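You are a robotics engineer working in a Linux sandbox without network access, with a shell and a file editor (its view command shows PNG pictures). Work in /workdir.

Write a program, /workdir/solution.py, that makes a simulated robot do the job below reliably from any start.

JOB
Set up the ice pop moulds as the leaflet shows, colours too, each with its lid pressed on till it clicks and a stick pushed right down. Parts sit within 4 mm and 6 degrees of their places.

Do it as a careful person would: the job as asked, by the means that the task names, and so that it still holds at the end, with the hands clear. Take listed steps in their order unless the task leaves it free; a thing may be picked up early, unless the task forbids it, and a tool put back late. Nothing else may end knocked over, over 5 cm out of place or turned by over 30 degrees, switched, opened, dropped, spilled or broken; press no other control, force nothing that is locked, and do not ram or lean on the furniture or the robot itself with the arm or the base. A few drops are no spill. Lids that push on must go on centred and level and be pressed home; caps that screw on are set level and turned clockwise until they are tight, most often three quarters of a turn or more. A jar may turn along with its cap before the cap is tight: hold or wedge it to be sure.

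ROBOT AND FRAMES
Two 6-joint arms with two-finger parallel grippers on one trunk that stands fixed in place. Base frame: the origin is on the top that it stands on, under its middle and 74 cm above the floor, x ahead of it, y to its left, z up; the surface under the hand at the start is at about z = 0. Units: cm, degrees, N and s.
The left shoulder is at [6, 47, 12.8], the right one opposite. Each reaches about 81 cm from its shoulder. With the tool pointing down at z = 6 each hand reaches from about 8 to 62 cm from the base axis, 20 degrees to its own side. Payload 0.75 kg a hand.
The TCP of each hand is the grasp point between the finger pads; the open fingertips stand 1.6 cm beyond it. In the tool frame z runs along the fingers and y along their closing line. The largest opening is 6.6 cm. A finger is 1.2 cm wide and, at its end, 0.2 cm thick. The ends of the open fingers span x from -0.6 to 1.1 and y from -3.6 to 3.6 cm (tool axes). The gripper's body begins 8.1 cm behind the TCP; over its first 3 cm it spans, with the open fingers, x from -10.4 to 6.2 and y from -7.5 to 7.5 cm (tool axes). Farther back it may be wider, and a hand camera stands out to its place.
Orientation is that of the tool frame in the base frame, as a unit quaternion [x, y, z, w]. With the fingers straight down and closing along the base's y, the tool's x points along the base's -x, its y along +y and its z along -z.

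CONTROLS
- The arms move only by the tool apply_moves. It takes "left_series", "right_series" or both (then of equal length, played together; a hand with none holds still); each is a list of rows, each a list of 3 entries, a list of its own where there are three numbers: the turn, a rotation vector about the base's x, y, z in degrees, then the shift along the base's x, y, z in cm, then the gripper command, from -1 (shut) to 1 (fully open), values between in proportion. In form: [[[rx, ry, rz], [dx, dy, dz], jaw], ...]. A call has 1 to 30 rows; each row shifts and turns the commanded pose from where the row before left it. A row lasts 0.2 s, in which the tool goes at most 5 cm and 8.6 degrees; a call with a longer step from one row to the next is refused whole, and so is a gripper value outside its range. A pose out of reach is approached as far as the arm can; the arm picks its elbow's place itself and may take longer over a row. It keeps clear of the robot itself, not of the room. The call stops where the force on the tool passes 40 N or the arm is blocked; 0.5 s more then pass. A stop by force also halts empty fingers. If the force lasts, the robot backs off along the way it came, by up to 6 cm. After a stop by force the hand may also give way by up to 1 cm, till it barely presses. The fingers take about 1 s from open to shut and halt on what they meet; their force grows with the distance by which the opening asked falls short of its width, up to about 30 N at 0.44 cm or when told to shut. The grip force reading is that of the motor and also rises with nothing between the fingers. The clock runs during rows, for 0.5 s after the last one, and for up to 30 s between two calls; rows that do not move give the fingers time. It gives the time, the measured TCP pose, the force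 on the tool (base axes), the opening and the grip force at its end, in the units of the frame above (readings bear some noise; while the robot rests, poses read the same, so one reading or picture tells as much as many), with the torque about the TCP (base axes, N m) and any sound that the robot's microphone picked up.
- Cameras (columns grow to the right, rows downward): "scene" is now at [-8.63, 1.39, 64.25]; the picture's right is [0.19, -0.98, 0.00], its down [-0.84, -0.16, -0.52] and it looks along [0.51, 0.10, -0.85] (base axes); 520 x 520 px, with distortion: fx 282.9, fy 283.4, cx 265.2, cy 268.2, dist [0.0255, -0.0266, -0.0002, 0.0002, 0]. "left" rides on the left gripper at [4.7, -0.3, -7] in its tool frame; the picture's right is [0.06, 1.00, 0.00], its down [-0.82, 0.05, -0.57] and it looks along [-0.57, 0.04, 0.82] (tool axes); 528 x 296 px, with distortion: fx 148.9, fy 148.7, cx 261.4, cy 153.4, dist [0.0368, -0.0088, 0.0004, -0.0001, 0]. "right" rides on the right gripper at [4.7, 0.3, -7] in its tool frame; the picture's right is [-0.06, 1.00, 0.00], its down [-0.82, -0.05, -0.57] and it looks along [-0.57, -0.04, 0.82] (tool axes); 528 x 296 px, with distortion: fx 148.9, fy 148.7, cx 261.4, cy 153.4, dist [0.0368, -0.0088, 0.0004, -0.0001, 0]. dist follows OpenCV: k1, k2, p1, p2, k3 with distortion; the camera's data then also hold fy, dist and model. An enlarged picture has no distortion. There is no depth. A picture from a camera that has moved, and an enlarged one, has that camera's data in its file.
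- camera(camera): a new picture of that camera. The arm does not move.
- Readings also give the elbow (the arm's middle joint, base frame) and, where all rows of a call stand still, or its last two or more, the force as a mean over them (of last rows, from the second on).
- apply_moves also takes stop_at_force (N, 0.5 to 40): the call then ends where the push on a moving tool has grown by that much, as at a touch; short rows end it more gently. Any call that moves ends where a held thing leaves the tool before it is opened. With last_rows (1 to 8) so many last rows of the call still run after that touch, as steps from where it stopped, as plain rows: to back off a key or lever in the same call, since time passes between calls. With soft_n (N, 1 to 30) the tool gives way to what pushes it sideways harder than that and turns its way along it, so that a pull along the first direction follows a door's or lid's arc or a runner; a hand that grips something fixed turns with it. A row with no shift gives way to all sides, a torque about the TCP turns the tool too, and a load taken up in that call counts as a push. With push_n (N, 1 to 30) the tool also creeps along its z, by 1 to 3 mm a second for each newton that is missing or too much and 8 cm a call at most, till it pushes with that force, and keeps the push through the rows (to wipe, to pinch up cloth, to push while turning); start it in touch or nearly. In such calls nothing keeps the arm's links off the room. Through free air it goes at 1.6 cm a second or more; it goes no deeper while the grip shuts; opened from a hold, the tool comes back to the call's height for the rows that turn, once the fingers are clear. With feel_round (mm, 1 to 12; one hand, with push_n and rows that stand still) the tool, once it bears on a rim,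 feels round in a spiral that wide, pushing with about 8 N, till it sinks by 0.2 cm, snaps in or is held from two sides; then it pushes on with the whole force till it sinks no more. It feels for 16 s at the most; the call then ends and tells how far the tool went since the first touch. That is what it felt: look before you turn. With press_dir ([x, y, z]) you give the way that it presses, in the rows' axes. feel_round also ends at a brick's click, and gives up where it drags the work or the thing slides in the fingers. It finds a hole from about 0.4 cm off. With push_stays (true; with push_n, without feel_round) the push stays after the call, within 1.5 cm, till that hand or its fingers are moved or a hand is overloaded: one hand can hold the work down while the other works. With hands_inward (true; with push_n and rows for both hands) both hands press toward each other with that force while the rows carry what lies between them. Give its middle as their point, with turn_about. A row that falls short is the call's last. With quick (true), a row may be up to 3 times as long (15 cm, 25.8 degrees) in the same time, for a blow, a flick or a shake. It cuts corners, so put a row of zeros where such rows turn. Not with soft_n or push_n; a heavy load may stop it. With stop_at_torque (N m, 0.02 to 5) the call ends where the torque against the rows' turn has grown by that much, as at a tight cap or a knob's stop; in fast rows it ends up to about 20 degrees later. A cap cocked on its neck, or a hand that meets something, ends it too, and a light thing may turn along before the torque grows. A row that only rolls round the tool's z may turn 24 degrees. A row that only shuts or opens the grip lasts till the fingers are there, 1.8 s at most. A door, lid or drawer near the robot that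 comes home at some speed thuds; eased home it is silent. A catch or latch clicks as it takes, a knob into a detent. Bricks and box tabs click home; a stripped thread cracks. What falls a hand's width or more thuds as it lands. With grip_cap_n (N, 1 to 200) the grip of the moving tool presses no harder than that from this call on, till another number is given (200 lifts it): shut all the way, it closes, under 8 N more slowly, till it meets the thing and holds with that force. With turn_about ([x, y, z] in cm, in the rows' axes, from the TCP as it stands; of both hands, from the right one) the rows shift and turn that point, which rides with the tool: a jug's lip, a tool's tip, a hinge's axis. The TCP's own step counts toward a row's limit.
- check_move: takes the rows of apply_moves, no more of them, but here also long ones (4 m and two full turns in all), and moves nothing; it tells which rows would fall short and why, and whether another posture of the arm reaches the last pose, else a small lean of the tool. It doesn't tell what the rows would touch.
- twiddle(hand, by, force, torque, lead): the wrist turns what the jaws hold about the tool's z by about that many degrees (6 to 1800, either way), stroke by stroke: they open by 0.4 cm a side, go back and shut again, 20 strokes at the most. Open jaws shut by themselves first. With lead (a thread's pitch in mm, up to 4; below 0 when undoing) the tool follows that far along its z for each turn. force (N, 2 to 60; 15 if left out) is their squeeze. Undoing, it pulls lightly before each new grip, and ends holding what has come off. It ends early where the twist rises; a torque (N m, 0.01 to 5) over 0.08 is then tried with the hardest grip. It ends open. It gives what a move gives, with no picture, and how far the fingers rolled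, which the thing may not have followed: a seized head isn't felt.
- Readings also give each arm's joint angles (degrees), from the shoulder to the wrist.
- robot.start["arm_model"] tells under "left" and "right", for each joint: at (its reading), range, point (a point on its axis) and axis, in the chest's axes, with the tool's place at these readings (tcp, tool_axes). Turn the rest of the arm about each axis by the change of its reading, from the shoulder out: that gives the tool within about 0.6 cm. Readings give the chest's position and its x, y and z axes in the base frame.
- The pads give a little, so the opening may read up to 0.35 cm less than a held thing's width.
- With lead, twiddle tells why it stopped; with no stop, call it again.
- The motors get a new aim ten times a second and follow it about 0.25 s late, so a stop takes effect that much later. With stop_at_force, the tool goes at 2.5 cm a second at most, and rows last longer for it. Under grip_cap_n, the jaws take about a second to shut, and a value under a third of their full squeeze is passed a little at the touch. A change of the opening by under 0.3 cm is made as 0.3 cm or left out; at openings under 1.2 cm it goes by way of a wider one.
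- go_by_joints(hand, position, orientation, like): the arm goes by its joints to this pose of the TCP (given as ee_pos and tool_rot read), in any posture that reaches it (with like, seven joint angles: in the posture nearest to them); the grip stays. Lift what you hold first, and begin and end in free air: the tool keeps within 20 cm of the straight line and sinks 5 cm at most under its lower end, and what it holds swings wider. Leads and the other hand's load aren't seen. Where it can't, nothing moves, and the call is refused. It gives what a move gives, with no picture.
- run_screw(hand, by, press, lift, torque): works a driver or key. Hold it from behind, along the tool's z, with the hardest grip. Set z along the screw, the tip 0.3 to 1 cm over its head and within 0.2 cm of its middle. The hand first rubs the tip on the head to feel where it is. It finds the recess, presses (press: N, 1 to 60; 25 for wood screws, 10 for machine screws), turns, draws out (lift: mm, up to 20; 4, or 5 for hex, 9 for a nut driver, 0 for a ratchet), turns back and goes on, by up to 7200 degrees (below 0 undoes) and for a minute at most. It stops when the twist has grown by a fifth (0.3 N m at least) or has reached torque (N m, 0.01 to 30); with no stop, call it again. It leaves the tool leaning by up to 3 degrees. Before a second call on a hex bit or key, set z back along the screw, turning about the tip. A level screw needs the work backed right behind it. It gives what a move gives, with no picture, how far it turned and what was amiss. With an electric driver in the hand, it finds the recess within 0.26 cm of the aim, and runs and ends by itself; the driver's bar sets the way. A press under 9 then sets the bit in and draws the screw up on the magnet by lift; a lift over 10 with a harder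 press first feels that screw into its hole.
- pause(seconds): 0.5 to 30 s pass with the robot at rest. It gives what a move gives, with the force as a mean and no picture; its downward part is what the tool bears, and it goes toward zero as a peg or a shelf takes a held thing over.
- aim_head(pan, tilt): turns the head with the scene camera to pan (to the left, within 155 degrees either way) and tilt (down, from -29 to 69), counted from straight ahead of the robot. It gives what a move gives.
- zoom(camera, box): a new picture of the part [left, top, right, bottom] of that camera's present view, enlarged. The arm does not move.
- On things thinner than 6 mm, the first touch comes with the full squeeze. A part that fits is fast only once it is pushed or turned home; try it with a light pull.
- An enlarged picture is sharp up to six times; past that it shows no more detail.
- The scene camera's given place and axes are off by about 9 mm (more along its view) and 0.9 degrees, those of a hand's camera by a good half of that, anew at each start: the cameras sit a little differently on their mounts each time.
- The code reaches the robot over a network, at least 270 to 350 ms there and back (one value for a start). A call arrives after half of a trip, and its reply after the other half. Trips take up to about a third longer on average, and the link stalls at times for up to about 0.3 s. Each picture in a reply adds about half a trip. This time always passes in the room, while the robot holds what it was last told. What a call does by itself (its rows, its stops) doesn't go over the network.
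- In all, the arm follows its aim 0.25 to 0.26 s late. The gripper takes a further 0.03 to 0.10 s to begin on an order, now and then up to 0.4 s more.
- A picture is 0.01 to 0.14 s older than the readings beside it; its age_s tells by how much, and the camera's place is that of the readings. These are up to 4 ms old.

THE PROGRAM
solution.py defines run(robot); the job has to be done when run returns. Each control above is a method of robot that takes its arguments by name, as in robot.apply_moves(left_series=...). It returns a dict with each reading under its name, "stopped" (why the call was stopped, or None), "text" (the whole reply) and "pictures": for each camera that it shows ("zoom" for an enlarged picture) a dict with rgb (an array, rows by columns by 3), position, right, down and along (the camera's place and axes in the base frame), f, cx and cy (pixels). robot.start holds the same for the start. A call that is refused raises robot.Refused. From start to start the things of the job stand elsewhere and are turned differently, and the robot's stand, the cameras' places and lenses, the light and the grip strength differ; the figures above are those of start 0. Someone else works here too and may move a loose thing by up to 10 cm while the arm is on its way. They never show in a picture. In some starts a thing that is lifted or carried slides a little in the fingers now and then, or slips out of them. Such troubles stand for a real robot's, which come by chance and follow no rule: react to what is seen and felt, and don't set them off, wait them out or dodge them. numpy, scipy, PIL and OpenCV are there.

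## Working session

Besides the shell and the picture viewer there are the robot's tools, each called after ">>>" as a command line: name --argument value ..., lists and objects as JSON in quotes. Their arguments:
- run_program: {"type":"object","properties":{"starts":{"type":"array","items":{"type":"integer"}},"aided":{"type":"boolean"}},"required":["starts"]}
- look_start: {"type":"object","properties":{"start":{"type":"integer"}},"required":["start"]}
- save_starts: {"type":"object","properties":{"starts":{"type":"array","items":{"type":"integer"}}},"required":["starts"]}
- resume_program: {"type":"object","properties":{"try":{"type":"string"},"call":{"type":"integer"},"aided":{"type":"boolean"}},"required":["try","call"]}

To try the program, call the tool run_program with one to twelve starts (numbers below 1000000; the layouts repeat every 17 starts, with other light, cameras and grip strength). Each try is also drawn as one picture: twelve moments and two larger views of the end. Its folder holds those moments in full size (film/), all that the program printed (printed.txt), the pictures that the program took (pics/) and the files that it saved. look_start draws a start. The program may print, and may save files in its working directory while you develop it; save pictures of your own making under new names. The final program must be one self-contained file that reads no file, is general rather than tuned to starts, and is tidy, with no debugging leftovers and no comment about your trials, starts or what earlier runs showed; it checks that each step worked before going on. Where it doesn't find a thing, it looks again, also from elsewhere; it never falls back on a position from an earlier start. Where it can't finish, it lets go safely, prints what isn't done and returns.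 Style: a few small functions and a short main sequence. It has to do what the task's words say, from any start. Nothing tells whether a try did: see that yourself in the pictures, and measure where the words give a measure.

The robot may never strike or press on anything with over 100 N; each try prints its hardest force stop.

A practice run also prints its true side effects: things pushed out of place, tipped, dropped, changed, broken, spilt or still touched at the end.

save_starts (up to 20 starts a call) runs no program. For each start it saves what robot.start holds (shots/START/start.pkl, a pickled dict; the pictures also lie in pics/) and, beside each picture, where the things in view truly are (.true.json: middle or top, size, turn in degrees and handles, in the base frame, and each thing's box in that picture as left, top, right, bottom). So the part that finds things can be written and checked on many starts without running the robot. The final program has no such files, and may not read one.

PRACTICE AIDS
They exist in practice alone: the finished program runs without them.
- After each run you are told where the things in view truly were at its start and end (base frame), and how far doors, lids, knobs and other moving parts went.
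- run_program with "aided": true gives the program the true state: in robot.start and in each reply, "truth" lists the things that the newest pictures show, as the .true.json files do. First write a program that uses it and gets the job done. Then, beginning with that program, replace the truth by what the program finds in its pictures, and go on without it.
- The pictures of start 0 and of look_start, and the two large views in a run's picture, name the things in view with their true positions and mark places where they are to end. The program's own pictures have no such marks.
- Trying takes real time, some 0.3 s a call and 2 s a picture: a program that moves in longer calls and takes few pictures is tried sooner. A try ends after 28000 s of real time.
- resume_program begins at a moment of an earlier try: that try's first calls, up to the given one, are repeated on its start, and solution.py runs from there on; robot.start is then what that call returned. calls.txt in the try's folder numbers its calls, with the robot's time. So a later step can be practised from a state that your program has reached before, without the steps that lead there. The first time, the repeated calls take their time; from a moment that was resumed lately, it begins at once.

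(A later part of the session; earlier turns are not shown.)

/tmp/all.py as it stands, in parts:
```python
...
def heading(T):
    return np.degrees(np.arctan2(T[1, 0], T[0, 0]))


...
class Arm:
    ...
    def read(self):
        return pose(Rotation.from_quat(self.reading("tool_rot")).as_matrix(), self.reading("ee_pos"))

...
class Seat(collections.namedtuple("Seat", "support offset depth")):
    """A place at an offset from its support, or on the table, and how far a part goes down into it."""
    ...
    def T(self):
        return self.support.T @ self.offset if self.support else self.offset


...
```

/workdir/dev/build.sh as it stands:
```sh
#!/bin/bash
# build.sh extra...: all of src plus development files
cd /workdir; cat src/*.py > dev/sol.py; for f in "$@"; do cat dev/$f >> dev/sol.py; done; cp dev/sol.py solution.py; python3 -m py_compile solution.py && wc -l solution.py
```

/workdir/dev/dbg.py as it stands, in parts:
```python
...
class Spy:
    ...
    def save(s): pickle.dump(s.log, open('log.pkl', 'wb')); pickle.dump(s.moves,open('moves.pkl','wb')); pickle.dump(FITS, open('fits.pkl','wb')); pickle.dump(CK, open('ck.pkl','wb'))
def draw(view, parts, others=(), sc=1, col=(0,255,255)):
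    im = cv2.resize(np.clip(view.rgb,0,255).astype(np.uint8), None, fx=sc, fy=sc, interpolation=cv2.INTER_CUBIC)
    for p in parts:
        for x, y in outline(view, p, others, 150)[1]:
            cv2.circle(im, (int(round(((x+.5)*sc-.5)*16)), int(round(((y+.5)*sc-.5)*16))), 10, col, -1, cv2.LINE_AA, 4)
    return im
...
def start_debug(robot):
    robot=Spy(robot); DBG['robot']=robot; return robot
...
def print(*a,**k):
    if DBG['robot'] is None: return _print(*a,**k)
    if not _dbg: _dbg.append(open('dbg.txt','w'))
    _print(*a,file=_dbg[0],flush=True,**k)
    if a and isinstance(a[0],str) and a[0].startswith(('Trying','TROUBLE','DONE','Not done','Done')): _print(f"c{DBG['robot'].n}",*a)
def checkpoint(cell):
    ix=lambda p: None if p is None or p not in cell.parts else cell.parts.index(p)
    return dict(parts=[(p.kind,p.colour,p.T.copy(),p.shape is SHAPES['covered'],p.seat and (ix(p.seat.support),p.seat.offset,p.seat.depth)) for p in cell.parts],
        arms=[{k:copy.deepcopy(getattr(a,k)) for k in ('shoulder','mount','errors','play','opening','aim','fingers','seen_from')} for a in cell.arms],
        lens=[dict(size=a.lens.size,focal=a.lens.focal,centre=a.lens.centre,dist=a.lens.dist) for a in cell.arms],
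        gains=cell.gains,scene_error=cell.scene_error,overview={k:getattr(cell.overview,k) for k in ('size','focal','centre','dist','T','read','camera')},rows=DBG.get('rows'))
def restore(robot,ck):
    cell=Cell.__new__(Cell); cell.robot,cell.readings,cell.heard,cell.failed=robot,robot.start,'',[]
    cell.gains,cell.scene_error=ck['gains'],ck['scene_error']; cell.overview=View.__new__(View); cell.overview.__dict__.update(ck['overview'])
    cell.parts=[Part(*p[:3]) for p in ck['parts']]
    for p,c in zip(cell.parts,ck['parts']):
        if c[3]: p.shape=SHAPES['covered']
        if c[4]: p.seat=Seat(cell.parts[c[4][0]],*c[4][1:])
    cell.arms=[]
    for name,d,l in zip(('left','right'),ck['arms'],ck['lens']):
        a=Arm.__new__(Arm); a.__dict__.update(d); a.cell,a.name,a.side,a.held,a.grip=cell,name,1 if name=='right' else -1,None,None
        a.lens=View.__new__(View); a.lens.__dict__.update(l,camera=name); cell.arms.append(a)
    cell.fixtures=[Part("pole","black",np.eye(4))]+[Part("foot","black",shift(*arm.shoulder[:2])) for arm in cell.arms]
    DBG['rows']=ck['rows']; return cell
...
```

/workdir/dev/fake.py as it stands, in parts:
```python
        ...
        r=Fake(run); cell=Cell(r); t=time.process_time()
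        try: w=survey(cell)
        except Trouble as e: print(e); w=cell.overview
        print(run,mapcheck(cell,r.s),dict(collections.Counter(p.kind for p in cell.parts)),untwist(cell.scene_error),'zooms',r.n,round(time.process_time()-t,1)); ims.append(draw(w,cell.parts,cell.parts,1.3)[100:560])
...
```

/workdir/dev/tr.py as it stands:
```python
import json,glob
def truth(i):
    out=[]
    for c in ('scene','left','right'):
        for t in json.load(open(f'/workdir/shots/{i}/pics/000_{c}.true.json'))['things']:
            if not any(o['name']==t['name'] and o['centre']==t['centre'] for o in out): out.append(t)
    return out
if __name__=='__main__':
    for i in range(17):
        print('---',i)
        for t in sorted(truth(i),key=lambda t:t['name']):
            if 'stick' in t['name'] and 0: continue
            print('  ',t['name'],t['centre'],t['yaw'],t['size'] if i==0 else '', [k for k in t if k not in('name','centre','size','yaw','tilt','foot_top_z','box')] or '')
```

```bash
cd /workdir; cat src/e_arm.py src/f_travel.py src/g_plan.py
```

```text
# ---------------------------------------------------------------- the arms

UPPER, BEND, FORE, HAND = 30.594, 11.31, 30.0, 19.97
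LIMITS = np.array([[-172, -100, 5, -172, 12, -172], [172, 68, 172, 172, 124, 172]])
FRICTION = np.array([0.22, 0.38, 0.25, 0.06, 0.06, 0.18])
ERRORS = np.array([2, 0.7, 0.7, 4, 4, 4] + [0.7] * 3 + [0.35] * 3 + [1.2, 1.2, 0.3, 0.15, 0.15, 1])
PARKED = np.array([160, -25, 110, 0, 95, 60])


class Trouble(Exception):
    """A step did not work."""


def sag(q):
    """How far the aim has to lie off the joint angles to bear the arm's weight."""
    upper, fore = np.sin(np.radians([q[1] + BEND, q[1] + q[2]]))
    return np.array([0, -1.1 * (upper + 0.6 * fore), -0.35 * fore, 0, 0, 0])


def between(a, b, step):
    return list(np.linspace(a, b, int(abs(b - a).max() / step) + 2)[1:])


class Arm:
    """Joint angles q are meant as read; errors holds what the joints, the camera and the foot are off by."""

    def __init__(self, cell, name):
        self.cell, self.name, self.side = cell, name, 1 if name == "right" else -1
        self.shoulder = np.add(cell.readings["arm_model"][name]["point"][1], cell.readings["chest position"])
        self.lens = View(cell.readings["pictures"][name], 1, name)
        self.mount = inv(self.read()) @ self.lens.T
        self.errors, self.play, self.opening = np.zeros(18), np.zeros(6), 6.6
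        self.aim = self.q + sag(self.q)
        self.fingers, self.seen_from = np.eye(4), self.q
        self.held = self.grasp = self.grip = None

    def reading(self, name):
        return np.array(self.cell.readings[f"{self.name}_{name}"])

    def read(self):
        return pose(Rotation.from_quat(self.reading("tool_rot")).as_matrix(), self.reading("ee_pos"))

    @property
    def q(self):
        return self.angles(self.read())

    @property
    def parked(self):
        return abs(self.q - PARKED).max() < 6

    def links(self, q):
        """The frames of the shoulder, elbow, wrist and tool of a faultless arm."""
        shoulder = shift(*self.shoulder) @ turn("z", self.side * q[0]) @ turn("y", q[1] + BEND)
        elbow = shoulder @ shift(z=UPPER) @ turn("y", q[2] - BEND)
        wrist = elbow @ shift(z=FORE) @ turn("z", self.side * q[3]) @ turn("y", q[4])
        return shoulder, elbow, wrist, wrist @ shift(z=HAND) @ turn("z", self.side * q[5])

    def angles(self, T):
        """The inverse of links; a pose beyond reach is drawn in toward the shoulder."""
        x, y, z = T[:3, 3] - HAND * T[:3, 2] - self.shoulder
        out = min(np.hypot(x, y), np.sqrt(max((UPPER + FORE - 0.01) ** 2 - z * z, 0)))
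        d2, waist = out * out + z * z, np.degrees(np.arctan2(y, x))
        elbow = np.arccos(np.clip((d2 - UPPER ** 2 - FORE ** 2) / (2 * UPPER * FORE), -1, 1))
        upper = np.arctan2(out, z) - np.arctan2(FORE * np.sin(elbow), UPPER + FORE * np.cos(elbow))
        upper, elbow = np.degrees([upper, elbow])
        M = inv(turn("z", waist) @ turn("y", upper + elbow)) @ T
        roll, pitch, spin = np.degrees([np.arctan2(M[1, 2], M[0, 2]), np.arccos(np.clip(M[2, 2], -1, 1)),
                                        np.arctan2(M[2, 1], -M[2, 0])])
        return np.array([self.side * waist, upper - BEND, elbow + BEND, self.side * roll, pitch, self.side * spin])

    def tool(self, q=None):
        """Where the fingers truly are."""
        return twist(self.errors[12:]) @ self.links((self.q if q is None else q) + self.errors[:6])[3] @ self.fingers

    def eye(self, q=None):
        return self.tool(q) @ inv(self.fingers) @ self.mount @ twist(self.errors[6:12])

    def solve(self, T):
        return self.angles(inv(twist(self.errors[12:])) @ T @ inv(self.fingers)) - self.errors[:6]

    def reaches(self, T):
        q = self.solve(T)
        return q[2] > BEND + 14 and (q > LIMITS[0]).all() and (q < LIMITS[1]).all()

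    def rows(self, path):
        """Rows for a path of joint angles, each joint's aim leading by its friction."""
        rows, last = [], self.aim - sag(self.aim) - self.play
        for q in path:
            self.play = np.clip(self.play + 10 * (q - last), -FRICTION, FRICTION)
            A, B = self.links(self.aim)[3], self.links(q + sag(q) + self.play)[3]
            spin, step = untwist(B @ inv(A))[3:], B[:3, 3] - A[:3, 3]
            n = int(max(norm(spin) / 8, norm(step) / 4.5)) + 1
            rows += [[list(spin / n), list(step / n), self.opening / 3.3 - 1]] * n
            last, self.aim = q, q + sag(q) + self.play
        return rows

    def play_rows(self, rows, **options):
        """Plays the rows; tells why the arm stopped, if it did."""
        for i in range(0, len(rows), 30):
            reply = self.cell.robot.apply_moves(**{self.name + "_series": rows[i:i + 30]}, **options)
            self.cell.readings = reply
            self.cell.heard += reply.get("heard") or ""
            if reply["stopped"]:
                break
        self.aim = self.q + sag(self.q) + self.play
        if self.held:
            self.held.T = self.tool() @ self.grip
        return reply["stopped"]

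    def follow(self, path):
        stopped = self.play_rows(self.rows(path))
        if stopped:
            raise Trouble(f"the {self.name} arm was stopped: {stopped}")

    def feel(self, T, force, step):
        """Goes straight to T; tells whether nothing was in the way."""
        return not self.play_rows(self.rows(self.line(T, step)), stop_at_force=force)

    def press(self, force, rows=6):
        self.play_rows([self.still()] * rows, push_n=force, press_dir=[0, 0, -1])

    def feel_round(self, force, width):
        self.play_rows([self.still()] * 3, push_n=force, press_dir=[0, 0, -1], feel_round=width)

    def ease(self):
        """Takes back a push."""
        self.press(1, 9)

    def rise(self, height):
        goal = shift(z=height) @ self.tool()
        self.follow(self.line(goal, 0.7))
        self.settle(goal, 0.7)

    def take(self, part, grasp, pose_in_tool):
        """Notes how the part lies in the fingers, which centre and square it."""
        slack = untwist(pose_in_tool @ grasp.T) * [1, 0, 1, 0, 1, 0]
        self.held, self.grasp, self.grip = part, grasp, twist(slack) @ inv(grasp.T)

    def still(self):
        return [[0, 0, 0], [0, 0, 0], self.opening / 3.3 - 1]

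    def line(self, T, step=1.0):
        """The joint angles along the straight way to T."""
        start = self.tool()
        x = untwist(inv(start) @ T)
        n = int(max(norm(x[:3]), norm(x[3:]) / 4) / step) + 1
        return [self.solve(start @ twist(x * (i + 1) / n)) for i in range(n)]

    def settle(self, T, within=0.07):
        """Makes up for what the soft joints fall short of T by."""
        for _ in range(3):
            distance, angle = gap(self.tool(), T)
            if distance < within and angle < 6 * within:
                break
            self.follow(self.line(T))

    def jaws(self, opening, **options):
        self.opening = min(opening, 6.6)
        self.play_rows([self.still()] * 3, **options)
        return self.reading("grip_width")

    def grips(self, width=None):
        """Whether there is something between the shut fingers, of that width if one is given."""
        low, high = (0, 6) if width is None else (width - 0.4, width + 0.2)
        return max(low, 0.04) < self.reading("grip_width") < high

    def look(self, points=None):
        """A picture from the hand, enlarged to the points if there are any."""
        self.lens.T = self.eye()
        view = self.cell.picture(self.name) if points is None else self.cell.zoom(self.lens, points)
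        self.seen_from = self.angles(view.read @ inv(self.mount))
        view.T = self.eye(self.seen_from)
        return view


# ---------------------------------------------------------------- room to move

def balls(arm, q, opening):
    """Centres and radii of balls that fill the hand and the forearm; the fingers come first."""
    y = opening / 2
    rods = [[(0.45 * i, j * (y + 0.25), 1.35, 0.25), (1.2 * i, j * (y + 1.9), -6, 1.9)] for i in (-1, 1) for j in (-1, 1)]
    rods += [[(0, -5.2, -10, 2.9), (0, 5.2, -10, 2.9)], [(0, 0, -11, 3), (-7.3, 0, -11, 3.7)],
             [(2, 0, -9.5, 1.5), (*arm.mount[:3, 3] + [0.3, 0, -0.4], 1.7)], [(0, 0, -12, 3.2), (0, 0, -HAND, 4.5)]]
    _, elbow, wrist, tool = arm.links(q + arm.errors[:6])
    rods.append([(0, 0, -HAND, 5), (*put(inv(tool), elbow[:3, 3]), 4)])
    spheres = np.concatenate([np.linspace(*rod, 7) for rod in rods])
    return put(arm.tool(q), spheres[:, :3]), spheres[:, 3]


def distances(points, obstacles, table=True):
    """How far each point is from the nearest obstacle or the table."""
    nearest = points[:, 2] if table else np.inf
    for part in obstacles:
        local, boxes = put(inv(part.T @ part.shape.frame), points), part.shape.boxes[:, :, None]
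        beyond = np.maximum(boxes[:, 0] - local, local - boxes[:, 1])
        nearest = np.minimum(nearest, (norm(np.maximum(beyond, 0), axis=2) + np.minimum(beyond.max(2), 0)).min(0))
    return nearest


def clearance(cell, arm, path, ignore=(), opening=None, finger_bonus=0.0):
    """The least room round the arm along the path."""
    centres, radii = np.concatenate([np.c_[balls(arm, q, opening or arm.opening)] for q in path]).T[:3].T, balls(arm, path[0], 1)[1]
    obstacles = [p for p in cell.parts + cell.fixtures if p not in ignore and p is not arm.held]
    room = distances(centres, obstacles).reshape(len(path), -1) - radii
    room[:, :28] += finger_bonus
    return room.min(1)


def load_clearance(cell, arm, path):
    """The least room round the held part along the path."""
    if not arm.held:
        return np.full(len(path), np.inf)
    low, high = arm.held.shape.corners.min(0), arm.held.shape.corners.max(0)
    grid = np.stack(np.meshgrid(*[np.linspace(a, b, int((b - a) / 3) + 2) for a, b in zip(low, high)]), -1)
    points = np.concatenate([put(arm.tool(q) @ arm.grip, grid.reshape(-1, 3)) for q in path])
    obstacles = [p for p in cell.parts + cell.fixtures if p is not arm.held]
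    return distances(points, obstacles).reshape(len(path), -1).min(1)


def raised(arm, q, height, out):
    """The posture in which the hand and its load are over the height, and no farther out than given."""
    T = arm.tool(q)
    low = min(T[2, 3] - 2, put(T @ arm.grip, arm.held.shape.corners)[:, 2].min() if arm.held else np.inf)
    radial = (T[:3, 3] - arm.shoulder)[:2]
    inward = -unit(radial) * max(norm(radial) - out, 0)
    return np.clip(arm.solve(shift(*inward, max(height - low, 0)) @ T), *LIMITS)


def travel(cell, arm, goal):
    """Takes the arm to the joint angles by the lowest and shortest way that is clear, with the other arm parked."""
    for other in cell.arms:
        if other is not arm and abs(goal - PARKED).max() > 1:
            park(cell, other)
    start, options = arm.q, []
    for height, out in itertools.product((0, 11, 16, 22, 30), (90, 44, 32)):
        stops = [start, raised(arm, start, height, 90), raised(arm, start, height, out),
                 raised(arm, goal, height, out), raised(arm, goal, height, 90), goal]
        path = [q for a, b in zip(stops, stops[1:]) if abs(a - b).max() > 0.01 for q in between(a, b, 3)] or [goal]
        room = np.minimum(clearance(cell, arm, path), load_clearance(cell, arm, path))
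        places = np.array([arm.tool(q)[:3, 3] for q in path])
        needed = np.minimum(room[0] + 0.3 * norm(places - places[0], axis=1), room[-1] + 0.3 * norm(places - places[-1], axis=1))
        options.append(((room - np.minimum(needed - 0.2, 3)).min(), room.min(), path))
        if options[-1][0] >= 0:
            break
    _, least, path = max(options, key=lambda option: option[0])
    if least < -0.3:
        raise Trouble("no clear way for the arm")
    arm.follow(path[:-1][::2] + [goal])


def park(cell, arm):
    if not arm.parked:
        travel(cell, arm, PARKED)


def pointing(position, yaw, lean=0):
    """A tool pose: fingers down, leaning toward the yaw, with the camera on the near and lower side."""
    return shift(*position) @ turn("z", yaw) @ turn("y", 180 - lean)


# ---------------------------------------------------------------- first look and calibration

def clear_view(cell):
    """Swings both arms out of the picture, drawn in and high over what is not known yet."""
    for arm in cell.arms:
        folded = np.r_[arm.q[0], PARKED[1:]]
        arm.follow(between(arm.q, folded, 5) + between(folded, PARKED, 6))


def locate_eye(cell, arm, view, spread):
    """The hand camera's pose and its weight, from the parts that it sees; None where they do not fit."""
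    marks = [p for p in cell.parts if p.kind in ("holder", "mould", "lid")]
    guesses = np.random.default_rng(0).normal(size=(25 if spread else 4, 6)) * [0, 0, 0, 4, 4, 3] * (spread or 0.5)
    expected = view.T
    for guess in [np.zeros(6), *guesses]:
        view.T = expected @ twist(guess)
        found = fit([view], marks, view.T, [1.5, 1.5, 1.5, 4, 4, 4], (20, 12, 7, 4, 3), cell.parts)
        if found.share > 0.7 and found.count > 120:
            view.T = inv(found.motion) @ view.T
            return view.T, inv(np.linalg.cholesky(found.spread + np.diag([0.05] * 3 + [0.1] * 3) ** 2))


def calibrate(cell, arm):
    """Finds the arm's errors by looking at the parts from several postures."""
    sightings, views = [], []

    def misfits(errors):
        arm.errors = errors
        return np.concatenate([errors / ERRORS] + [weight @ untwist(inv(T) @ arm.eye(q)) for q, T, weight in sightings])

    for out, waist, yaw, lean in [(40, 55, 0, 0), (40, 55, 60, 0), (44, 50, 0, 30), (44, 50, -55, 20), (40, 45, -70, -15),
                                  (28, 35, 0, -15), (28, 50, 70, 15), (34, 65, 20, 25), (44, 65, -30, 0)]:
        place = put(shift(*arm.shoulder[:2]) @ turn("z", arm.side * waist), [out, 0, 19])
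        goal = arm.solve(pointing(place, arm.side * (waist + yaw), lean))
        if clearance(cell, arm, [goal]).min() < 4:
            continue
        travel(cell, arm, goal)
        views.append(arm.look())
        seen = locate_eye(cell, arm, views[-1], not sightings)
        if seen:
            sightings.append((arm.seen_from, *seen))
            arm.errors = least_squares(misfits, arm.errors, loss="soft_l1").x
    print(arm.name, len(sightings), arm.errors, misfits(arm.errors)[18:].std())
    if len(sightings) < 5:
        raise Trouble(f"the {arm.name} hand's camera does not make out the parts")
    view, fingers = views[0], Part("fingers", "black", arm.tool())
    view.T, view.rgb = arm.eye(), 0.6 * np.median([v.rgb for v in views], axis=0)
    track([view], [fingers], [0.3, 0.3, 0.3, 0.2, 0.2, 0.2])
    arm.fingers = shift(*put(inv(arm.tool()), fingers.T[:3, 3]))
    print("   fingers", arm.fingers[:3, 3])


# ---------------------------------------------------------------- choosing a grasp and a route

Hold = collections.namedtuple("Hold", "height widths spare force lean swing")
HOLDS = {"holder": Hold(0.8, (0.8,), 2.7, 200, 15, 4), "mould": Hold(MOULD - 1.7, (2.6, 4.5), 1.6, 12, 0, 4),
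         "lid": Hold(1.35, (1.3, 1.95), 1.6, 200, 0, 1.5), "stick": Hold(STICK - 2.3, (0.2, 1.0), 1.6, 200, 0, 2.5)}
HALF_TURNS = [np.eye(4), turn("z", 180)]
Grasp = collections.namedtuple("Grasp", "T width cost")
Plan = collections.namedtuple("Plan", "cost arm part grasp seat")
NO_PLAN = Plan(np.inf, None, None, None, None)


class Seat(collections.namedtuple("Seat", "support offset depth")):
    """A place at an offset from its support, or on the table, and how far a part goes down into it."""

    @property
    def T(self):
        return self.support.T @ self.offset if self.support else self.offset


def slot_of(lid):
    return Seat(lid, shift(z=-6.25), 8.4)


def occupant(cell, kind, seat):
    return next((p for p in cell.all(kind, True) if norm(p.T[:3, 3] - seat.T[:3, 3]) < 2), None)


def grasps(kind):
    """The tool's poses in the part's frame by which it can be held, the best first."""
    hold, found = HOLDS[kind], []
    offsets = (0, -1.8) if kind == "holder" else (0,)
    for (across, width), yaw, lean, x in itertools.product(enumerate(hold.widths), (0, 180), range(-45, 61, 5), offsets):
        sine = np.sin(np.radians(lean))
        T = turn("z", yaw + 90 * across) @ pointing((x + 0.7 * sine, 0, hold.height + 0.7 * abs(sine)), 0, lean)
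        found.append(Grasp(T @ shift(z=-TIP), width, across - x + ((lean - hold.lean) / 25) ** 2 + (lean < 0) * 0.2))
    return sorted(found, key=lambda grasp: grasp.cost)


def grasp_pose(part, grasp):
    """The tool's pose for taking the part, with the fingertips no lower than the table."""
    T = part.T @ grasp.T
    return shift(z=max(0, 0.05 - put(T, [(-0.6, 0, TIP), (0.6, 0, TIP)])[:, 2].min())) @ T


def awkwardness(cell, arm, part, T, opening, rise):
    """The cost of a tool pose that is reached from straight above; infinite where it will not do."""
    ends = [T, shift(z=rise) @ T]
    if abs(T[2, 1]) > 0.4 or not all(arm.reaches(end) for end in ends):
        return np.inf
    path = [arm.solve(end) for end in ends]
    room = clearance(cell, arm, path, [part], opening, 0.45).min()
    margin = min(np.minimum(q - LIMITS[0], LIMITS[1] - q).min() for q in path)
    stretch = ramp(min(q[2] for q in path), 45, 25)
    return np.inf if room < 0.4 else 1.5 * ramp(room, 1.0, 0.4) + ramp(margin, 12, 0) + stretch


def lift_of(part):
    return max(4, part.depth + 2)


def plan(cell, parts, seat, limit=np.inf):
    """The cheapest arm, part, grasp and way round that bring one of the parts to the seat."""
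    best, kind = NO_PLAN._replace(cost=limit), parts[0].kind
    for grasp, arm, flip in itertools.product(grasps(kind), cell.arms, HALF_TURNS):
        if grasp.cost >= best.cost:
            break
        cost = grasp.cost + awkwardness(cell, arm, None, seat.T @ flip @ grasp.T, grasp.width + 1.4, seat.depth + 2)
        for part in parts if cost < best.cost else ():
            total = cost + awkwardness(cell, arm, part, grasp_pose(part, grasp), grasp.width + HOLDS[kind].spare, lift_of(part))
            total += sum(tried.arm is arm and tried.part is part and gap(tried.grasp.T, grasp.T)[1] < 12 for tried in cell.failed)
            if total < best.cost:
                best = Plan(total, arm, part, grasp, seat._replace(offset=seat.offset @ flip))
    return best if best.arm else NO_PLAN


def free_spots(cell, part):
    """Seats on the table with room for the part and a hand, those that suit both arms first."""
    points = np.mgrid[12:50:3, -36:37:3, 9:10].reshape(3, -1).T.astype(float)
    others = [p for p in cell.parts + cell.fixtures if p is not part]
    room = distances(points * [1, 1, 0] + [0, 0, 1], others, table=False) - norm(part.shape.corners[:, :2], axis=1).max()
    far = np.max([norm(points - arm.shoulder, axis=1) for arm in cell.arms], axis=0)
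    order = np.argsort(far - 2 * np.minimum(room, 5))
    return [Seat(None, shift(*points[i, :2]) @ turn("z", 90), 0) for i in order if room[i] > 1.5][:12]


def route(cell, parts, seat):
    """The first leg of the best way to the seat: straight there, or to where the part can be taken anew."""
    best = plan(cell, parts, seat)
    if parts[0].kind == "stick":
        extra, stops = 3, [slot_of(lid) for lid in cell.all("lid", True) if lid is not seat.support]
        stops = [stop for stop in stops if not occupant(cell, "stick", stop)]
    else:
        extra, stops = 2, free_spots(cell, parts[0])
    for stop in stops:
        second = plan(cell, [parts[0].at(stop.T)], seat, best.cost - extra)
        first = plan(cell, parts, stop, best.cost - extra - second.cost)
        if first.arm:
            best = first._replace(cost=first.cost + second.cost + extra)
    if not best.arm:
        raise Trouble(f"no hand can bring the {parts[0]} to its place")
    return best
```

```bash
cd /workdir; cat src/h_hands.py src/i_job.py
```

```text
# ---------------------------------------------------------------- taking and letting go

def regard(cell, arm, views=None):
    """Measures how the held part lies in the fingers; tells whether the pictures show it."""
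    part = arm.held
    if not arm.grips():
        cell.forget(part)
        raise Trouble(f"the {part} has slipped out of the fingers")
    views = views or [arm.look(corners(part, margin=0.5))]
    tool = arm.tool(arm.seen_from)
    arm.take(part, arm.grasp, arm.grip)
    part.T = tool @ arm.grip
    seen = track(views, [part], [0.3, 0.1, 0.3, 1.3, HOLDS[part.kind].swing, 1], cell.parts, tool)
    seen = seen or track(views, [part], [0.6, 0.15, 0.6, 2, 10, 2], cell.parts, tool, 0.7)
    arm.grip = inv(tool) @ part.T
    return seen


def approach(cell, arm, part, grasp):
    """Brings the open fingers round the part, looking at it on the way."""
    if part.kind == "stick" and part.stands:
        sigmas = [0.3, 0.3, 0.05, 1.5, 1.5, 2], [0.1, 0.1, 0.05, 0.7, 0.7, 1]
    else:
        sigmas = [0.6, 0.6, 0.2, 0.5, 0.5, 5], [0.2, 0.2, 0.1, 0.5, 0.5, 2]
    edge_on = grasp.width < 0.5
    for height, aside, sigma in zip((4.5, 2.9), (5, 3.5), sigmas):
        travel(cell, arm, arm.solve(shift(z=height) @ grasp_pose(part, grasp) @ shift(y=aside * edge_on)))
        view = arm.look(corners(part, margin=3 * sigma[0]))
        if not track([view], [part], sigma, cell.parts, shift(*part.T[:3, 3]), 0.6):
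            if part not in racked(cell) and not part.depth:
                cell.forget(part)
            raise Trouble(f"the {part} is not where it was")
    goal = grasp_pose(part, grasp)
    if edge_on:
        arm.settle(shift(z=3.2) @ goal, 0.2)
    if not (arm.feel(shift(z=0.7) @ goal, 6, 0.5) or arm.feel(shift(z=0.7) @ goal, 6, 0.5)):
        raise Trouble(f"the fingers met something on their way to the {part}")
    arm.settle(goal, 0.15)
    if part.middle[2] < 0.5:
        arm.press(2)
        arm.ease()


def pick(cell, arm, part, grasp):
    hold = HOLDS[part.kind]
    arm.opening = grasp.width + hold.spare
    approach(cell, arm, part, grasp)
    arm.jaws(0, grip_cap_n=hold.force)
    print("   width", arm.reading("grip_width"), arm.reading("force"), untwist(inv(part.T @ grasp.T) @ arm.tool()))
    if not arm.grips(grasp.width):
        raise Trouble(f"the fingers missed the {part}")
    arm.take(part, grasp, inv(arm.tool()) @ part.T)
    arm.rise(lift_of(part))
    part.seat, part.depth = None, 0


def let_go(arm):
    arm.jaws(arm.reading("grip_width") + 1.4)
    arm.held = None
    arm.rise(4)


def set_down(cell, arm, spot):
    part = arm.held
    travel(cell, arm, arm.solve(shift(z=3) @ spot @ inv(arm.grip)))
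    regard(cell, arm)
    arm.follow(arm.line(shift(z=1.5) @ spot @ inv(arm.grip)))
    arm.feel(shift(z=0.2) @ spot @ inv(arm.grip), 4, 0.3)
    arm.press(2)
    arm.ease()
    part.T = upright(part.T)
    let_go(arm)
    if part.kind == "stick":
        cell.forget(part)


# ---------------------------------------------------------------- seating a part

def register(cell, view, seat):
    """Fits the assembly to a picture of the surroundings of the seat."""
    if not track([view], cell.assembly(), [0.3, 0.3, 0.15, 0.2, 0.2, 0.8], cell.parts, seat.T, 0.45):
        raise Trouble("the holder is not where it was")


def surroundings(seat):
    return put(seat.T, list(itertools.product((-4.5, 4.5), (-4.5, 4.5), [seat.depth])))


def side_view(cell, part, support):
    """An enlarged picture from the scene camera, lined up with the support; none if it does not show both."""
    view, mark = cell.zoom(cell.overview, corners(part, support, margin=1.5)), support.at(support.T)
    if not track([view], [mark], [0.2, 0.2, 0, 0, 0, 0], [p for p in cell.parts if p is not support], least=0.7):
        return []
    view.T = support.T @ inv(mark.T) @ view.T
    found = fit([view], [part], part.T, [0.3, 0.3, 0.3, 2, 2, 0], (20, 10, 4), cell.parts)
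    print("   side", round(found.share, 2), round(found.count))
    return [view] if found.share > 0.6 and found.count > 30 else []


def compare(cell, arm, seat):
    """Measures the held part and its seat, in the same pictures as far as can be."""
    part = arm.held
    if part.kind == "holder":
        if not still_there(cell, seat.support):
            raise Trouble("the stand is not where it was")
        return regard(cell, arm)
    views = [arm.look(np.r_[surroundings(seat), corners(part)])]
    register(cell, views[0], seat)
    if part.kind == "stick":
        track(views, [seat.support], [0.1, 0.1, 0.03, 0.3, 0.3, 1], cell.parts)
        views += side_view(cell, part, seat.support)
    return part.kind == "mould" or regard(cell, arm, views)


def over(arm, seat, height):
    """The tool's pose in which the held part is at a height over its seat."""
    return shift(z=height) @ seat.T @ inv(arm.grip)


def offside(part, seat):
    return untwist(inv(seat.T) @ part.T)


def line_up(cell, arm, seat):
    """Brings the held part just over its seat."""
    if arm.held.kind == "mould":  # it mirrors the holder, so it is measured beside it
        beside = np.copysign(10, put(inv(seat.support.T), arm.shoulder)[1]) - seat.offset[1, 3]
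        travel(cell, arm, arm.solve(shift(*beside * seat.support.T[:3, 1]) @ over(arm, seat, seat.depth + 4.5)))
        if not regard(cell, arm):
            raise Trouble(f"the {arm.held} is not in the fingers as it was")
    travel(cell, arm, arm.solve(over(arm, seat, seat.depth + 2)))
    for height in (1.1, 0.5):
        if not compare(cell, arm, seat) and arm.held.kind != "stick":
            raise Trouble(f"the {arm.held} is not in the fingers as it was")
        arm.follow(arm.line(over(arm, seat, seat.depth + height), 0.4))
    for _ in range(3):
        if norm(offside(arm.held, seat)[:2]) > 0.13:
            arm.follow(arm.line(over(arm, seat, seat.depth + 0.4), 0.4))
    print("   over", offside(arm.held, seat))


def slide_in(cell, arm, seat):
    """Lowers a mould or a stick, gently at first; tells whether it has gone down to the bottom."""
    part = arm.held
    steps = [(seat.depth - 1.5, 4, 0.2)] + [(h, 9, 0.5) for h in np.arange(0.3, seat.depth - 2, 2)[::-1]]
    for height, force, step in steps:
        free = arm.feel(over(arm, seat, height), force, step) or offside(part, seat)[2] < 0.6
        free = free or arm.feel(over(arm, seat, height), force, step)
        print("   down", height, free, offside(part, seat), arm.reading("force"))
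        if not free and offside(part, seat)[2] > seat.depth - 1:
            return False
    for force in (2, 6) if part.kind == "mould" else (10, 22):
        arm.press(force, 8)
        if offside(part, seat)[2] < 0.25:
            break
    arm.ease()
    print("   home", offside(part, seat))
    return offside(part, seat)[2] < 0.4


def drop_on_pins(cell, arm, seat):
    arm.feel(over(arm, seat, 0.3), 5, 0.2)
    if offside(arm.held, seat)[2] > 0.55:
        arm.feel_round(6, 6)
    arm.press(3)
    arm.ease()
    print("   home", offside(arm.held, seat))
    return abs(offside(arm.held, seat)[2]) < 0.55


def snap_on(cell, arm, seat):
    cell.heard = ""
    arm.feel(over(arm, seat, 0.1), 5, 0.2)
    for force in (8, 14, 20, 25, 30, 30):
        arm.press(force)
        print("   press", force, offside(arm.held, seat), arm.reading("force"), cell.heard)
        if "snap" in cell.heard or offside(arm.held, seat)[2] > 0.45:
            break
    arm.ease()
    return "snap" in cell.heard


def inspect(cell, arm, part, seat):
    """Checks that the part that was let go sits in its seat."""
    if part.kind == "stick":
        travel(cell, arm, max((arm.solve(arm.tool() @ shift(y=y)) for y in (-4, 4)), key=lambda q: q[2]))
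    view = arm.look(None if part.kind == "holder" else np.r_[surroundings(seat), corners(part)])
    if part.kind != "holder":
        register(cell, view, seat)
    part.T = seat.T
    seen = track([view], [part], [0.2, 0.2, 0.4 if part.kind == "stick" else 0.1, 1, 1, 2], cell.parts, least=0.65)
    seen = seen or track([view], [part], [0.5, 0.5, 0.6, 4, 4, 4], cell.parts)
    error = offside(part, seat)
    print("   inspect", seen, error)
    if part.kind == "lid":  # its click has been heard
        seat.support.shape, error = SHAPES["covered"], error * (seen and norm(error[:3]) < 0.5)
    elif not seen or error[2] > 0.45 or norm(error[:2]) > 1.2 or norm(error[3:]) > (2.5 if part.kind == "holder" else 5):
        raise Trouble(f"the {part} does not sit in its place")
    part.T, part.seat = seat.T @ upright(twist(error)), seat
    if part.kind == "holder":
        seat.support.T = part.T @ inv(seat.offset)


def seat_part(cell, arm, seat):
    part = arm.held
    put_in = {"holder": drop_on_pins, "mould": slide_in, "lid": snap_on, "stick": slide_in}[part.kind]
    for nudge in [(0, 0), (0, 0), (0.2, 0), (-0.2, 0), (0, 0.15), (0, -0.15)]:
        aim = seat._replace(offset=seat.offset @ shift(*nudge))
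        line_up(cell, arm, aim)
        if put_in(cell, arm, aim) and arm.grips():
            part.depth = seat.depth
            let_go(arm)
            return inspect(cell, arm, part, seat)
        arm.rise(seat.depth + 2.5 - offside(part, seat)[2])
    raise Trouble(f"the {part} does not go into its place")


def carry(cell, leg):
    """Moves a part as planned."""
    print("plan", leg.part, leg.arm.name, round(leg.cost, 2), leg.grasp.width, round(leg.grasp.cost, 2), leg.seat.support)
    cell.failed.append(leg)
    pick(cell, leg.arm, leg.part, leg.grasp)
    if leg.seat.support:
        seat_part(cell, leg.arm, leg.seat)
    else:
        set_down(cell, leg.arm, leg.seat.T)
    cell.failed.pop()


# ---------------------------------------------------------------- after a mishap

def empty_hand(cell, arm):
    """Puts down what the hand still holds, and lifts it clear."""
    if arm.held and arm.grips():
        arm.rise(3)
        spots = [spot.T @ turn("z", yaw) for spot in free_spots(cell, arm.held) for yaw in range(0, 360, 45)]
        set_down(cell, arm, min(spots, key=lambda T: awkwardness(cell, arm, None, T @ inv(arm.grip), arm.opening, 4)))
    elif arm.opening == 0:
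        cell.forget(arm.held)
        let_go(arm)
    if arm.tool()[2, 3] < 16:
        arm.rise(16 - arm.tool()[2, 3])


def look_around(cell):
    """Searches from elsewhere, with the head turned and with the hands' cameras, for what has not been found."""
    pan, tilt = cell.readings["head pan, tilt"]
    if missing(cell):
        for aside in (30, -30, 0):
            cell.robot.aim_head(pan=pan + aside, tilt=tilt)
            find(cell, cell.scene())
    for arm, (out, waist) in itertools.product(cell.arms, [(35, 60), (40, 20), (35, 100), (48, 50), (32, -20), (30, -65)]):
        goal = arm.solve(pointing(put(shift(*arm.shoulder[:2]) @ turn("z", arm.side * waist), [out, 0, 22]), arm.side * waist, -10))
        unpack_row(cell)
        if missing(cell) and clearance(cell, arm, [goal]).min() > 4:
            arm.opening = 6.6
            travel(cell, arm, goal)
            find(cell, cell.scene())
            find(cell, arm.look())
    unpack_row(cell)


def take_stock(cell):
    """Follows the stand and the rack, forgets the loose parts that are not where they were, and looks for them."""
    for arm in cell.arms:
        park(cell, arm)
    whole = cell.scene()
    for mark in cell.all("holder", True) or cell.all("stand"):
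        follow_group(cell, mark, cell.assembly())
    for rack in cell.all("rack") if racked(cell) else ():
        row = Part("row", "wood", rack.T)
        row.shape = row_shape([put(inv(rack.T), p.T[:3, 3])[0] for p in racked(cell)])
        follow_group(cell, row, [rack] + racked(cell))
    cell.parts = [p for p in cell.parts if p.kind not in HOLDS or p.seat or still_there(cell, p)]
    find(cell, whole)
    look_around(cell)


def recover(cell):
    for arm in cell.arms:
        empty_hand(cell, arm)
        if missing(cell) and not arm.parked:
            arm.jaws(6.6)
            find(cell, arm.look())
    take_stock(cell)


def persist(step, cell, *arguments):
    """Does a step, starting afresh after each mishap."""
    for _ in range(8):
        try:
            return step(cell, *arguments)
        except (Trouble, cell.robot.Refused) as trouble:
            print(f"Trying again: {trouble}.")
            last = trouble
        with contextlib.suppress(Trouble, cell.robot.Refused):
            recover(cell)
    raise Trouble(last)


# ---------------------------------------------------------------- the job

def read_leaflet(cell):
    """The colours of the back row and of the front row, each from left to right."""
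    for arm in cell.arms:
        park(cell, arm)
    sheet, rows = cell.one("leaflet").T @ SHEET, []
    for left in (0.5, 10.3):
        x, y = np.meshgrid(np.arange(left, left + 9.5, 0.1), np.arange(0.5, 7.5, 0.1))
        points = put(sheet, np.stack([x, y, 0 * x], -1))
        view = cell.zoom(cell.overview, points.reshape(-1, 3))
        panel = cv2.remap(view.rgb, view.pixels(points).astype(np.float32), None, cv2.INTER_LINEAR)
        strength = (1 - panel.min(2) / (panel.max(2) + 1)) ** 6
        weights = {c: (likeness(panel, c) * strength).sum(0) for c in COLOURS}
        print({c: (round(float(w.sum()), 1), int(gaussian_filter1d(w, 4).argmax())) for c, w in weights.items()})
        if min(w.sum() for w in weights.values()) < 2:
            raise Trouble("the leaflet cannot be read")
        rows.append(sorted(COLOURS, key=lambda c: gaussian_filter1d(weights[c], 4).argmax()))
    return rows


def mount(cell, kind, colour, seat):
    """Fills the seat with a part of that kind and colour; one that sticks halfway is taken first."""
    for arm in cell.arms:
        if arm.held:
            raise Trouble(f"the {arm.name} hand is not free")
    parts = [p for p in cell.all(kind, False) if p.colour == colour]
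    parts = [p for p in parts if p.depth] or parts
    for _ in range(4):
        if occupant(cell, kind, seat):
            return occupant(cell, kind, seat)
        if not parts:
            raise Trouble(f"no {colour} {kind} is to be seen")
        leg = route(cell, parts, seat)
        carry(cell, leg)
        parts = [leg.part]
    raise Trouble(f"the {colour} {kind} gets no nearer to its place")


def farthest_first(seats, arm):
    return sorted(seats, key=lambda seat: -norm(seat.T[:3, 3] - arm.shoulder))


def assemble(cell, rows):
    left, right = cell.arms
    holder = persist(mount, cell, "holder", "blue", Seat(cell.one("stand"), shift(z=SHOULDER), 1.1))
    way = HALF_TURNS[int(holder.T[1, 0] > 0)]
    for colours, slots in zip(rows, (SLOTS[:3], SLOTS[3:])):
        seats = [Seat(holder, way @ shift(*slot, FLOOR - SHOULDER), 4.6) for slot in slots]
        for colour, seat in sorted(zip(colours, seats), key=lambda pair: -norm(pair[1].T[:3, 3] - left.shoulder)):
            persist(mount, cell, "mould", colour, seat)
    for seat in farthest_first([Seat(mould, shift(z=6.6), 0.6) for mould in cell.all("mould", True)], right):
        persist(mount, cell, "lid", "white", seat)
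    for seat in farthest_first([slot_of(lid) for lid in cell.all("lid", True)], right):
        persist(mount, cell, "stick", "wood", seat)


def review(cell):
    """Looks the work over with the hands clear; tells whether all sticks are still in it."""
    take_stock(cell)
    gone = [p for p in cell.all("stick", True) if not still_there(cell, p)]
    for stick in gone:
        cell.forget(stick)
    return not gone


def prepare(cell):
    """Finds the parts, calibrates the arms and gives the colours that the leaflet asks for."""
    clear_view(cell)
    survey(cell)
    for arm in cell.arms[::-1]:
        persist(calibrate, cell, arm)
    if missing(cell):
        take_stock(cell)
    return persist(read_leaflet, cell)


def withdraw(cell):
    """Lets go, takes the hands clear and says what is not done."""
    for step, arm in itertools.product((empty_hand, park), cell.arms):
        with contextlib.suppress(Trouble, cell.robot.Refused):
            step(cell, arm)
    wanted = {"holder": 1, "mould": 6, "lid": 6, "stick": 6}
    left = [f"{n - len(cell.all(kind, True))} of {n} {kind}s" for kind, n in wanted.items() if len(cell.all(kind, True)) < n]
    print(f"Not done: {', '.join(left)}." if left else "Done: six moulds stand in the holder with lids and sticks.")


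def run(robot):
    cell = Cell(robot)
    try:
        rows = prepare(cell)
        for _ in range(2):
            assemble(cell, rows)
            if review(cell):
                break
    except (Trouble, robot.Refused) as trouble:
        print(f"Giving up: {trouble}.")
    finally:
        withdraw(cell)
```

```bash
cd /workdir; cp -r src bak/src_022; cat > dev/e7.py <<'EOF'
BLOB=None
_prepare=prepare; _survey=survey; _calibrate=calibrate; _run=run; _Cell=Cell
def survey(cell):
    r=DBG['robot']
    if r: r.tag='survey'
    _survey(cell)
    if r:
        for p in cell.parts: print(p,p.T[:3,3],round(heading(p.T),1))
        cv2.imwrite('survey.png',draw(cell.overview,cell.parts,cell.parts,2)[:,:,::-1]); r.tag='cal'
def prepare(cell):
    if BLOB: return DBG['rows']
    DBG['rows']=_prepare(cell); print(DBG['rows']); return DBG['rows']
def run(robot):
    global Cell
    robot=start_debug(robot); t0=time.process_time()
    if BLOB:
        import base64; cell=restore(robot,pickle.loads(base64.b64decode(BLOB))); Cell=lambda robot: cell
    try: _run(robot)
    except KeyboardInterrupt: print('TROUBLE too many recoveries')
    except Exception:
        import traceback; print('TROUBLE',traceback.format_exc())
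    finally: print('cpu',time.process_time()-t0); robot.save()
EOF
python3 - <<'EOF'
import re
s=open('/workdir/dev/dbg.py').read()
s=s.replace("('Trying','TROUBLE','DONE','Not done','Done')","('Trying','TROUBLE','Giving','Not done','Done')")
s=s.replace("p.seat and (ix(p.seat.support),p.seat.offset,p.seat.depth)) for p in cell.parts]","p.seat and (ix(p.seat.support),p.seat.offset,p.seat.depth),p.depth) for p in cell.parts]")
s=s.replace("        if c[4]: p.seat=Seat(cell.parts[c[4][0]],*c[4][1:])\n","        if c[4]: p.seat=Seat(cell.parts[c[4][0]],*c[4][1:])\n        p.depth=c[5] if len(c)>5 else 0\n")
s=s.replace("a.cell,a.name,a.side,a.held,a.grip=cell,name,1 if name=='right' else -1,None,None","a.cell,a.name,a.side,a.held,a.grip,a.grasp=cell,name,1 if name=='right' else -1,None,None,None")
open('/workdir/dev/dbg.py','w').write(s)
s=open('/workdir/dev/fake.py').read()
s=s.replace("try: w=survey(cell)\n        except Trouble as e: print(e); w=cell.overview","survey(cell); w=cell.overview")
open('/workdir/dev/fake.py','w').write(s)
EOF
dev/build.sh dbg.py e7.py; cat src/*.py > /tmp/all.py; python3 dev/lint.py /tmp/all.py; cat dev/rp.py; ls runs | tail -30
```

```text
1552 solution.py
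unused local length in prism
unused local width in prism
unused local radius in prism
unused local centre in prism
unused local x in stick_solid
unused local face in stick_solid
unused local least in blobs
unused local middles in blobs
unused local kind in all
unused local placed in all
unused local part in forget
unused local colour in resting
unused local sides in resting
unused local x in resting
unused local y in resting
unused local cell in missing
unused local M in misfits
unused local y in balls
unused local wrist in balls
unused local ignore in clearance
unused local opening in clearance
unused local grid in load_clearance
unused local arm in locate_eye
unused local cell in slide_in
unused local cell in drop_on_pins
unused local strength in read_leaflet
unused local way in assemble
unused globals ['run']
long 288 121
long 351 123
long 358 123
long 519 127
long 590 121
long 791 122
long 812 132
long 851 129
long 901 122
long 954 121
long 991 128
long 992 130
long 1002 121
long 1222 121
long 1245 122
long 1277 123
long 1278 132
long 1409 125
import sys; sys.path.insert(0,'/workdir/dev')
from sol import *
import sol
from show import mont
def load(run):
    L={l['n']:l for l in pickle.load(open(f'/workdir/runs/{run}/log.pkl','rb'))}
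    F=pickle.load(open(f'/workdir/runs/{run}/fits.pkl','rb')); out={}
    for k,f in F.items():
        views=[]
        for n,T,g in f['views']:
            v=View(L[n]['pic'],g); v.T=T; v.cam=L[n]['cam']; v.truth=L[n]['truth']; views.append(v)
        out[k]=dict(f,views=views,parts=[Part(*p) for p in f['parts']],others=[Part(*p) for p in f['others']],k=k,run=run)
    return out
def redo(f,sigma=None,least=None):
    parts=[Part(p.kind,p.colour,p.T) for p in f['parts']]; others=[Part(p.kind,p.colour,p.T) for p in f['others']]
    sol._track(f['views'],parts,f['sigma'] if sigma is None else sigma,others,f['pivot'],0 if least is None else least)
    r=sol._fit(f['views'],parts,f['pivot'],[1e-4]*6,[int(2*min(f['views'][0].focal[0],700)/300+2)],others)
    return r,parts,others
def pic(f,r,moved,others,sc=1,i=0):
    im=draw_fit(f['views'][i],moved,others+moved,sc); cv2.putText(im,f"{f['run'][9:]}:{f['k']} {r.share:.2f} {r.count:.0f}",(3,14),0,.5,(255,255,0),1); return im
exec(open('/workdir/dev/df.py').read())
013_start16
013_start3
013_start7
014_start12
014_start13
014_start3
014_start7
015_start3
016_start3
017_start102
017_start103
017_start104
017_start105
017_start106
017_start107
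017_start108
017_start110
017_start111
017_start112
017_start116
017_start117
018_start7
019_start104
020_start117
021_start102
021_start103
021_start104
021_start108
021_start112
021_start3
```

```bash
cd /workdir/dev; timeout 500 python3 fake.py 021_start3 021_start108 2>&1 | tail -20
```

```text
021_start3 n 15 rms 0.11 max 0.28 scale 1.002 {'holder': 1, 'leaflet': 1, 'stand': 1, 'mould': 6, 'lid': 6, 'rack': 1, 'stick': 6} [ 0.   -0.22 -0.32  0.55 -0.01  0.01] zooms 17 14.2
021_start108 n 15 rms 0.10 max 0.23 scale 1.000 {'holder': 1, 'leaflet': 1, 'stand': 1, 'mould': 5, 'lid': 6, 'rack': 1, 'stick': 6} [ 0.   -0.21 -0.38 -0.24  0.89 -0.38] zooms 15 10.5
```

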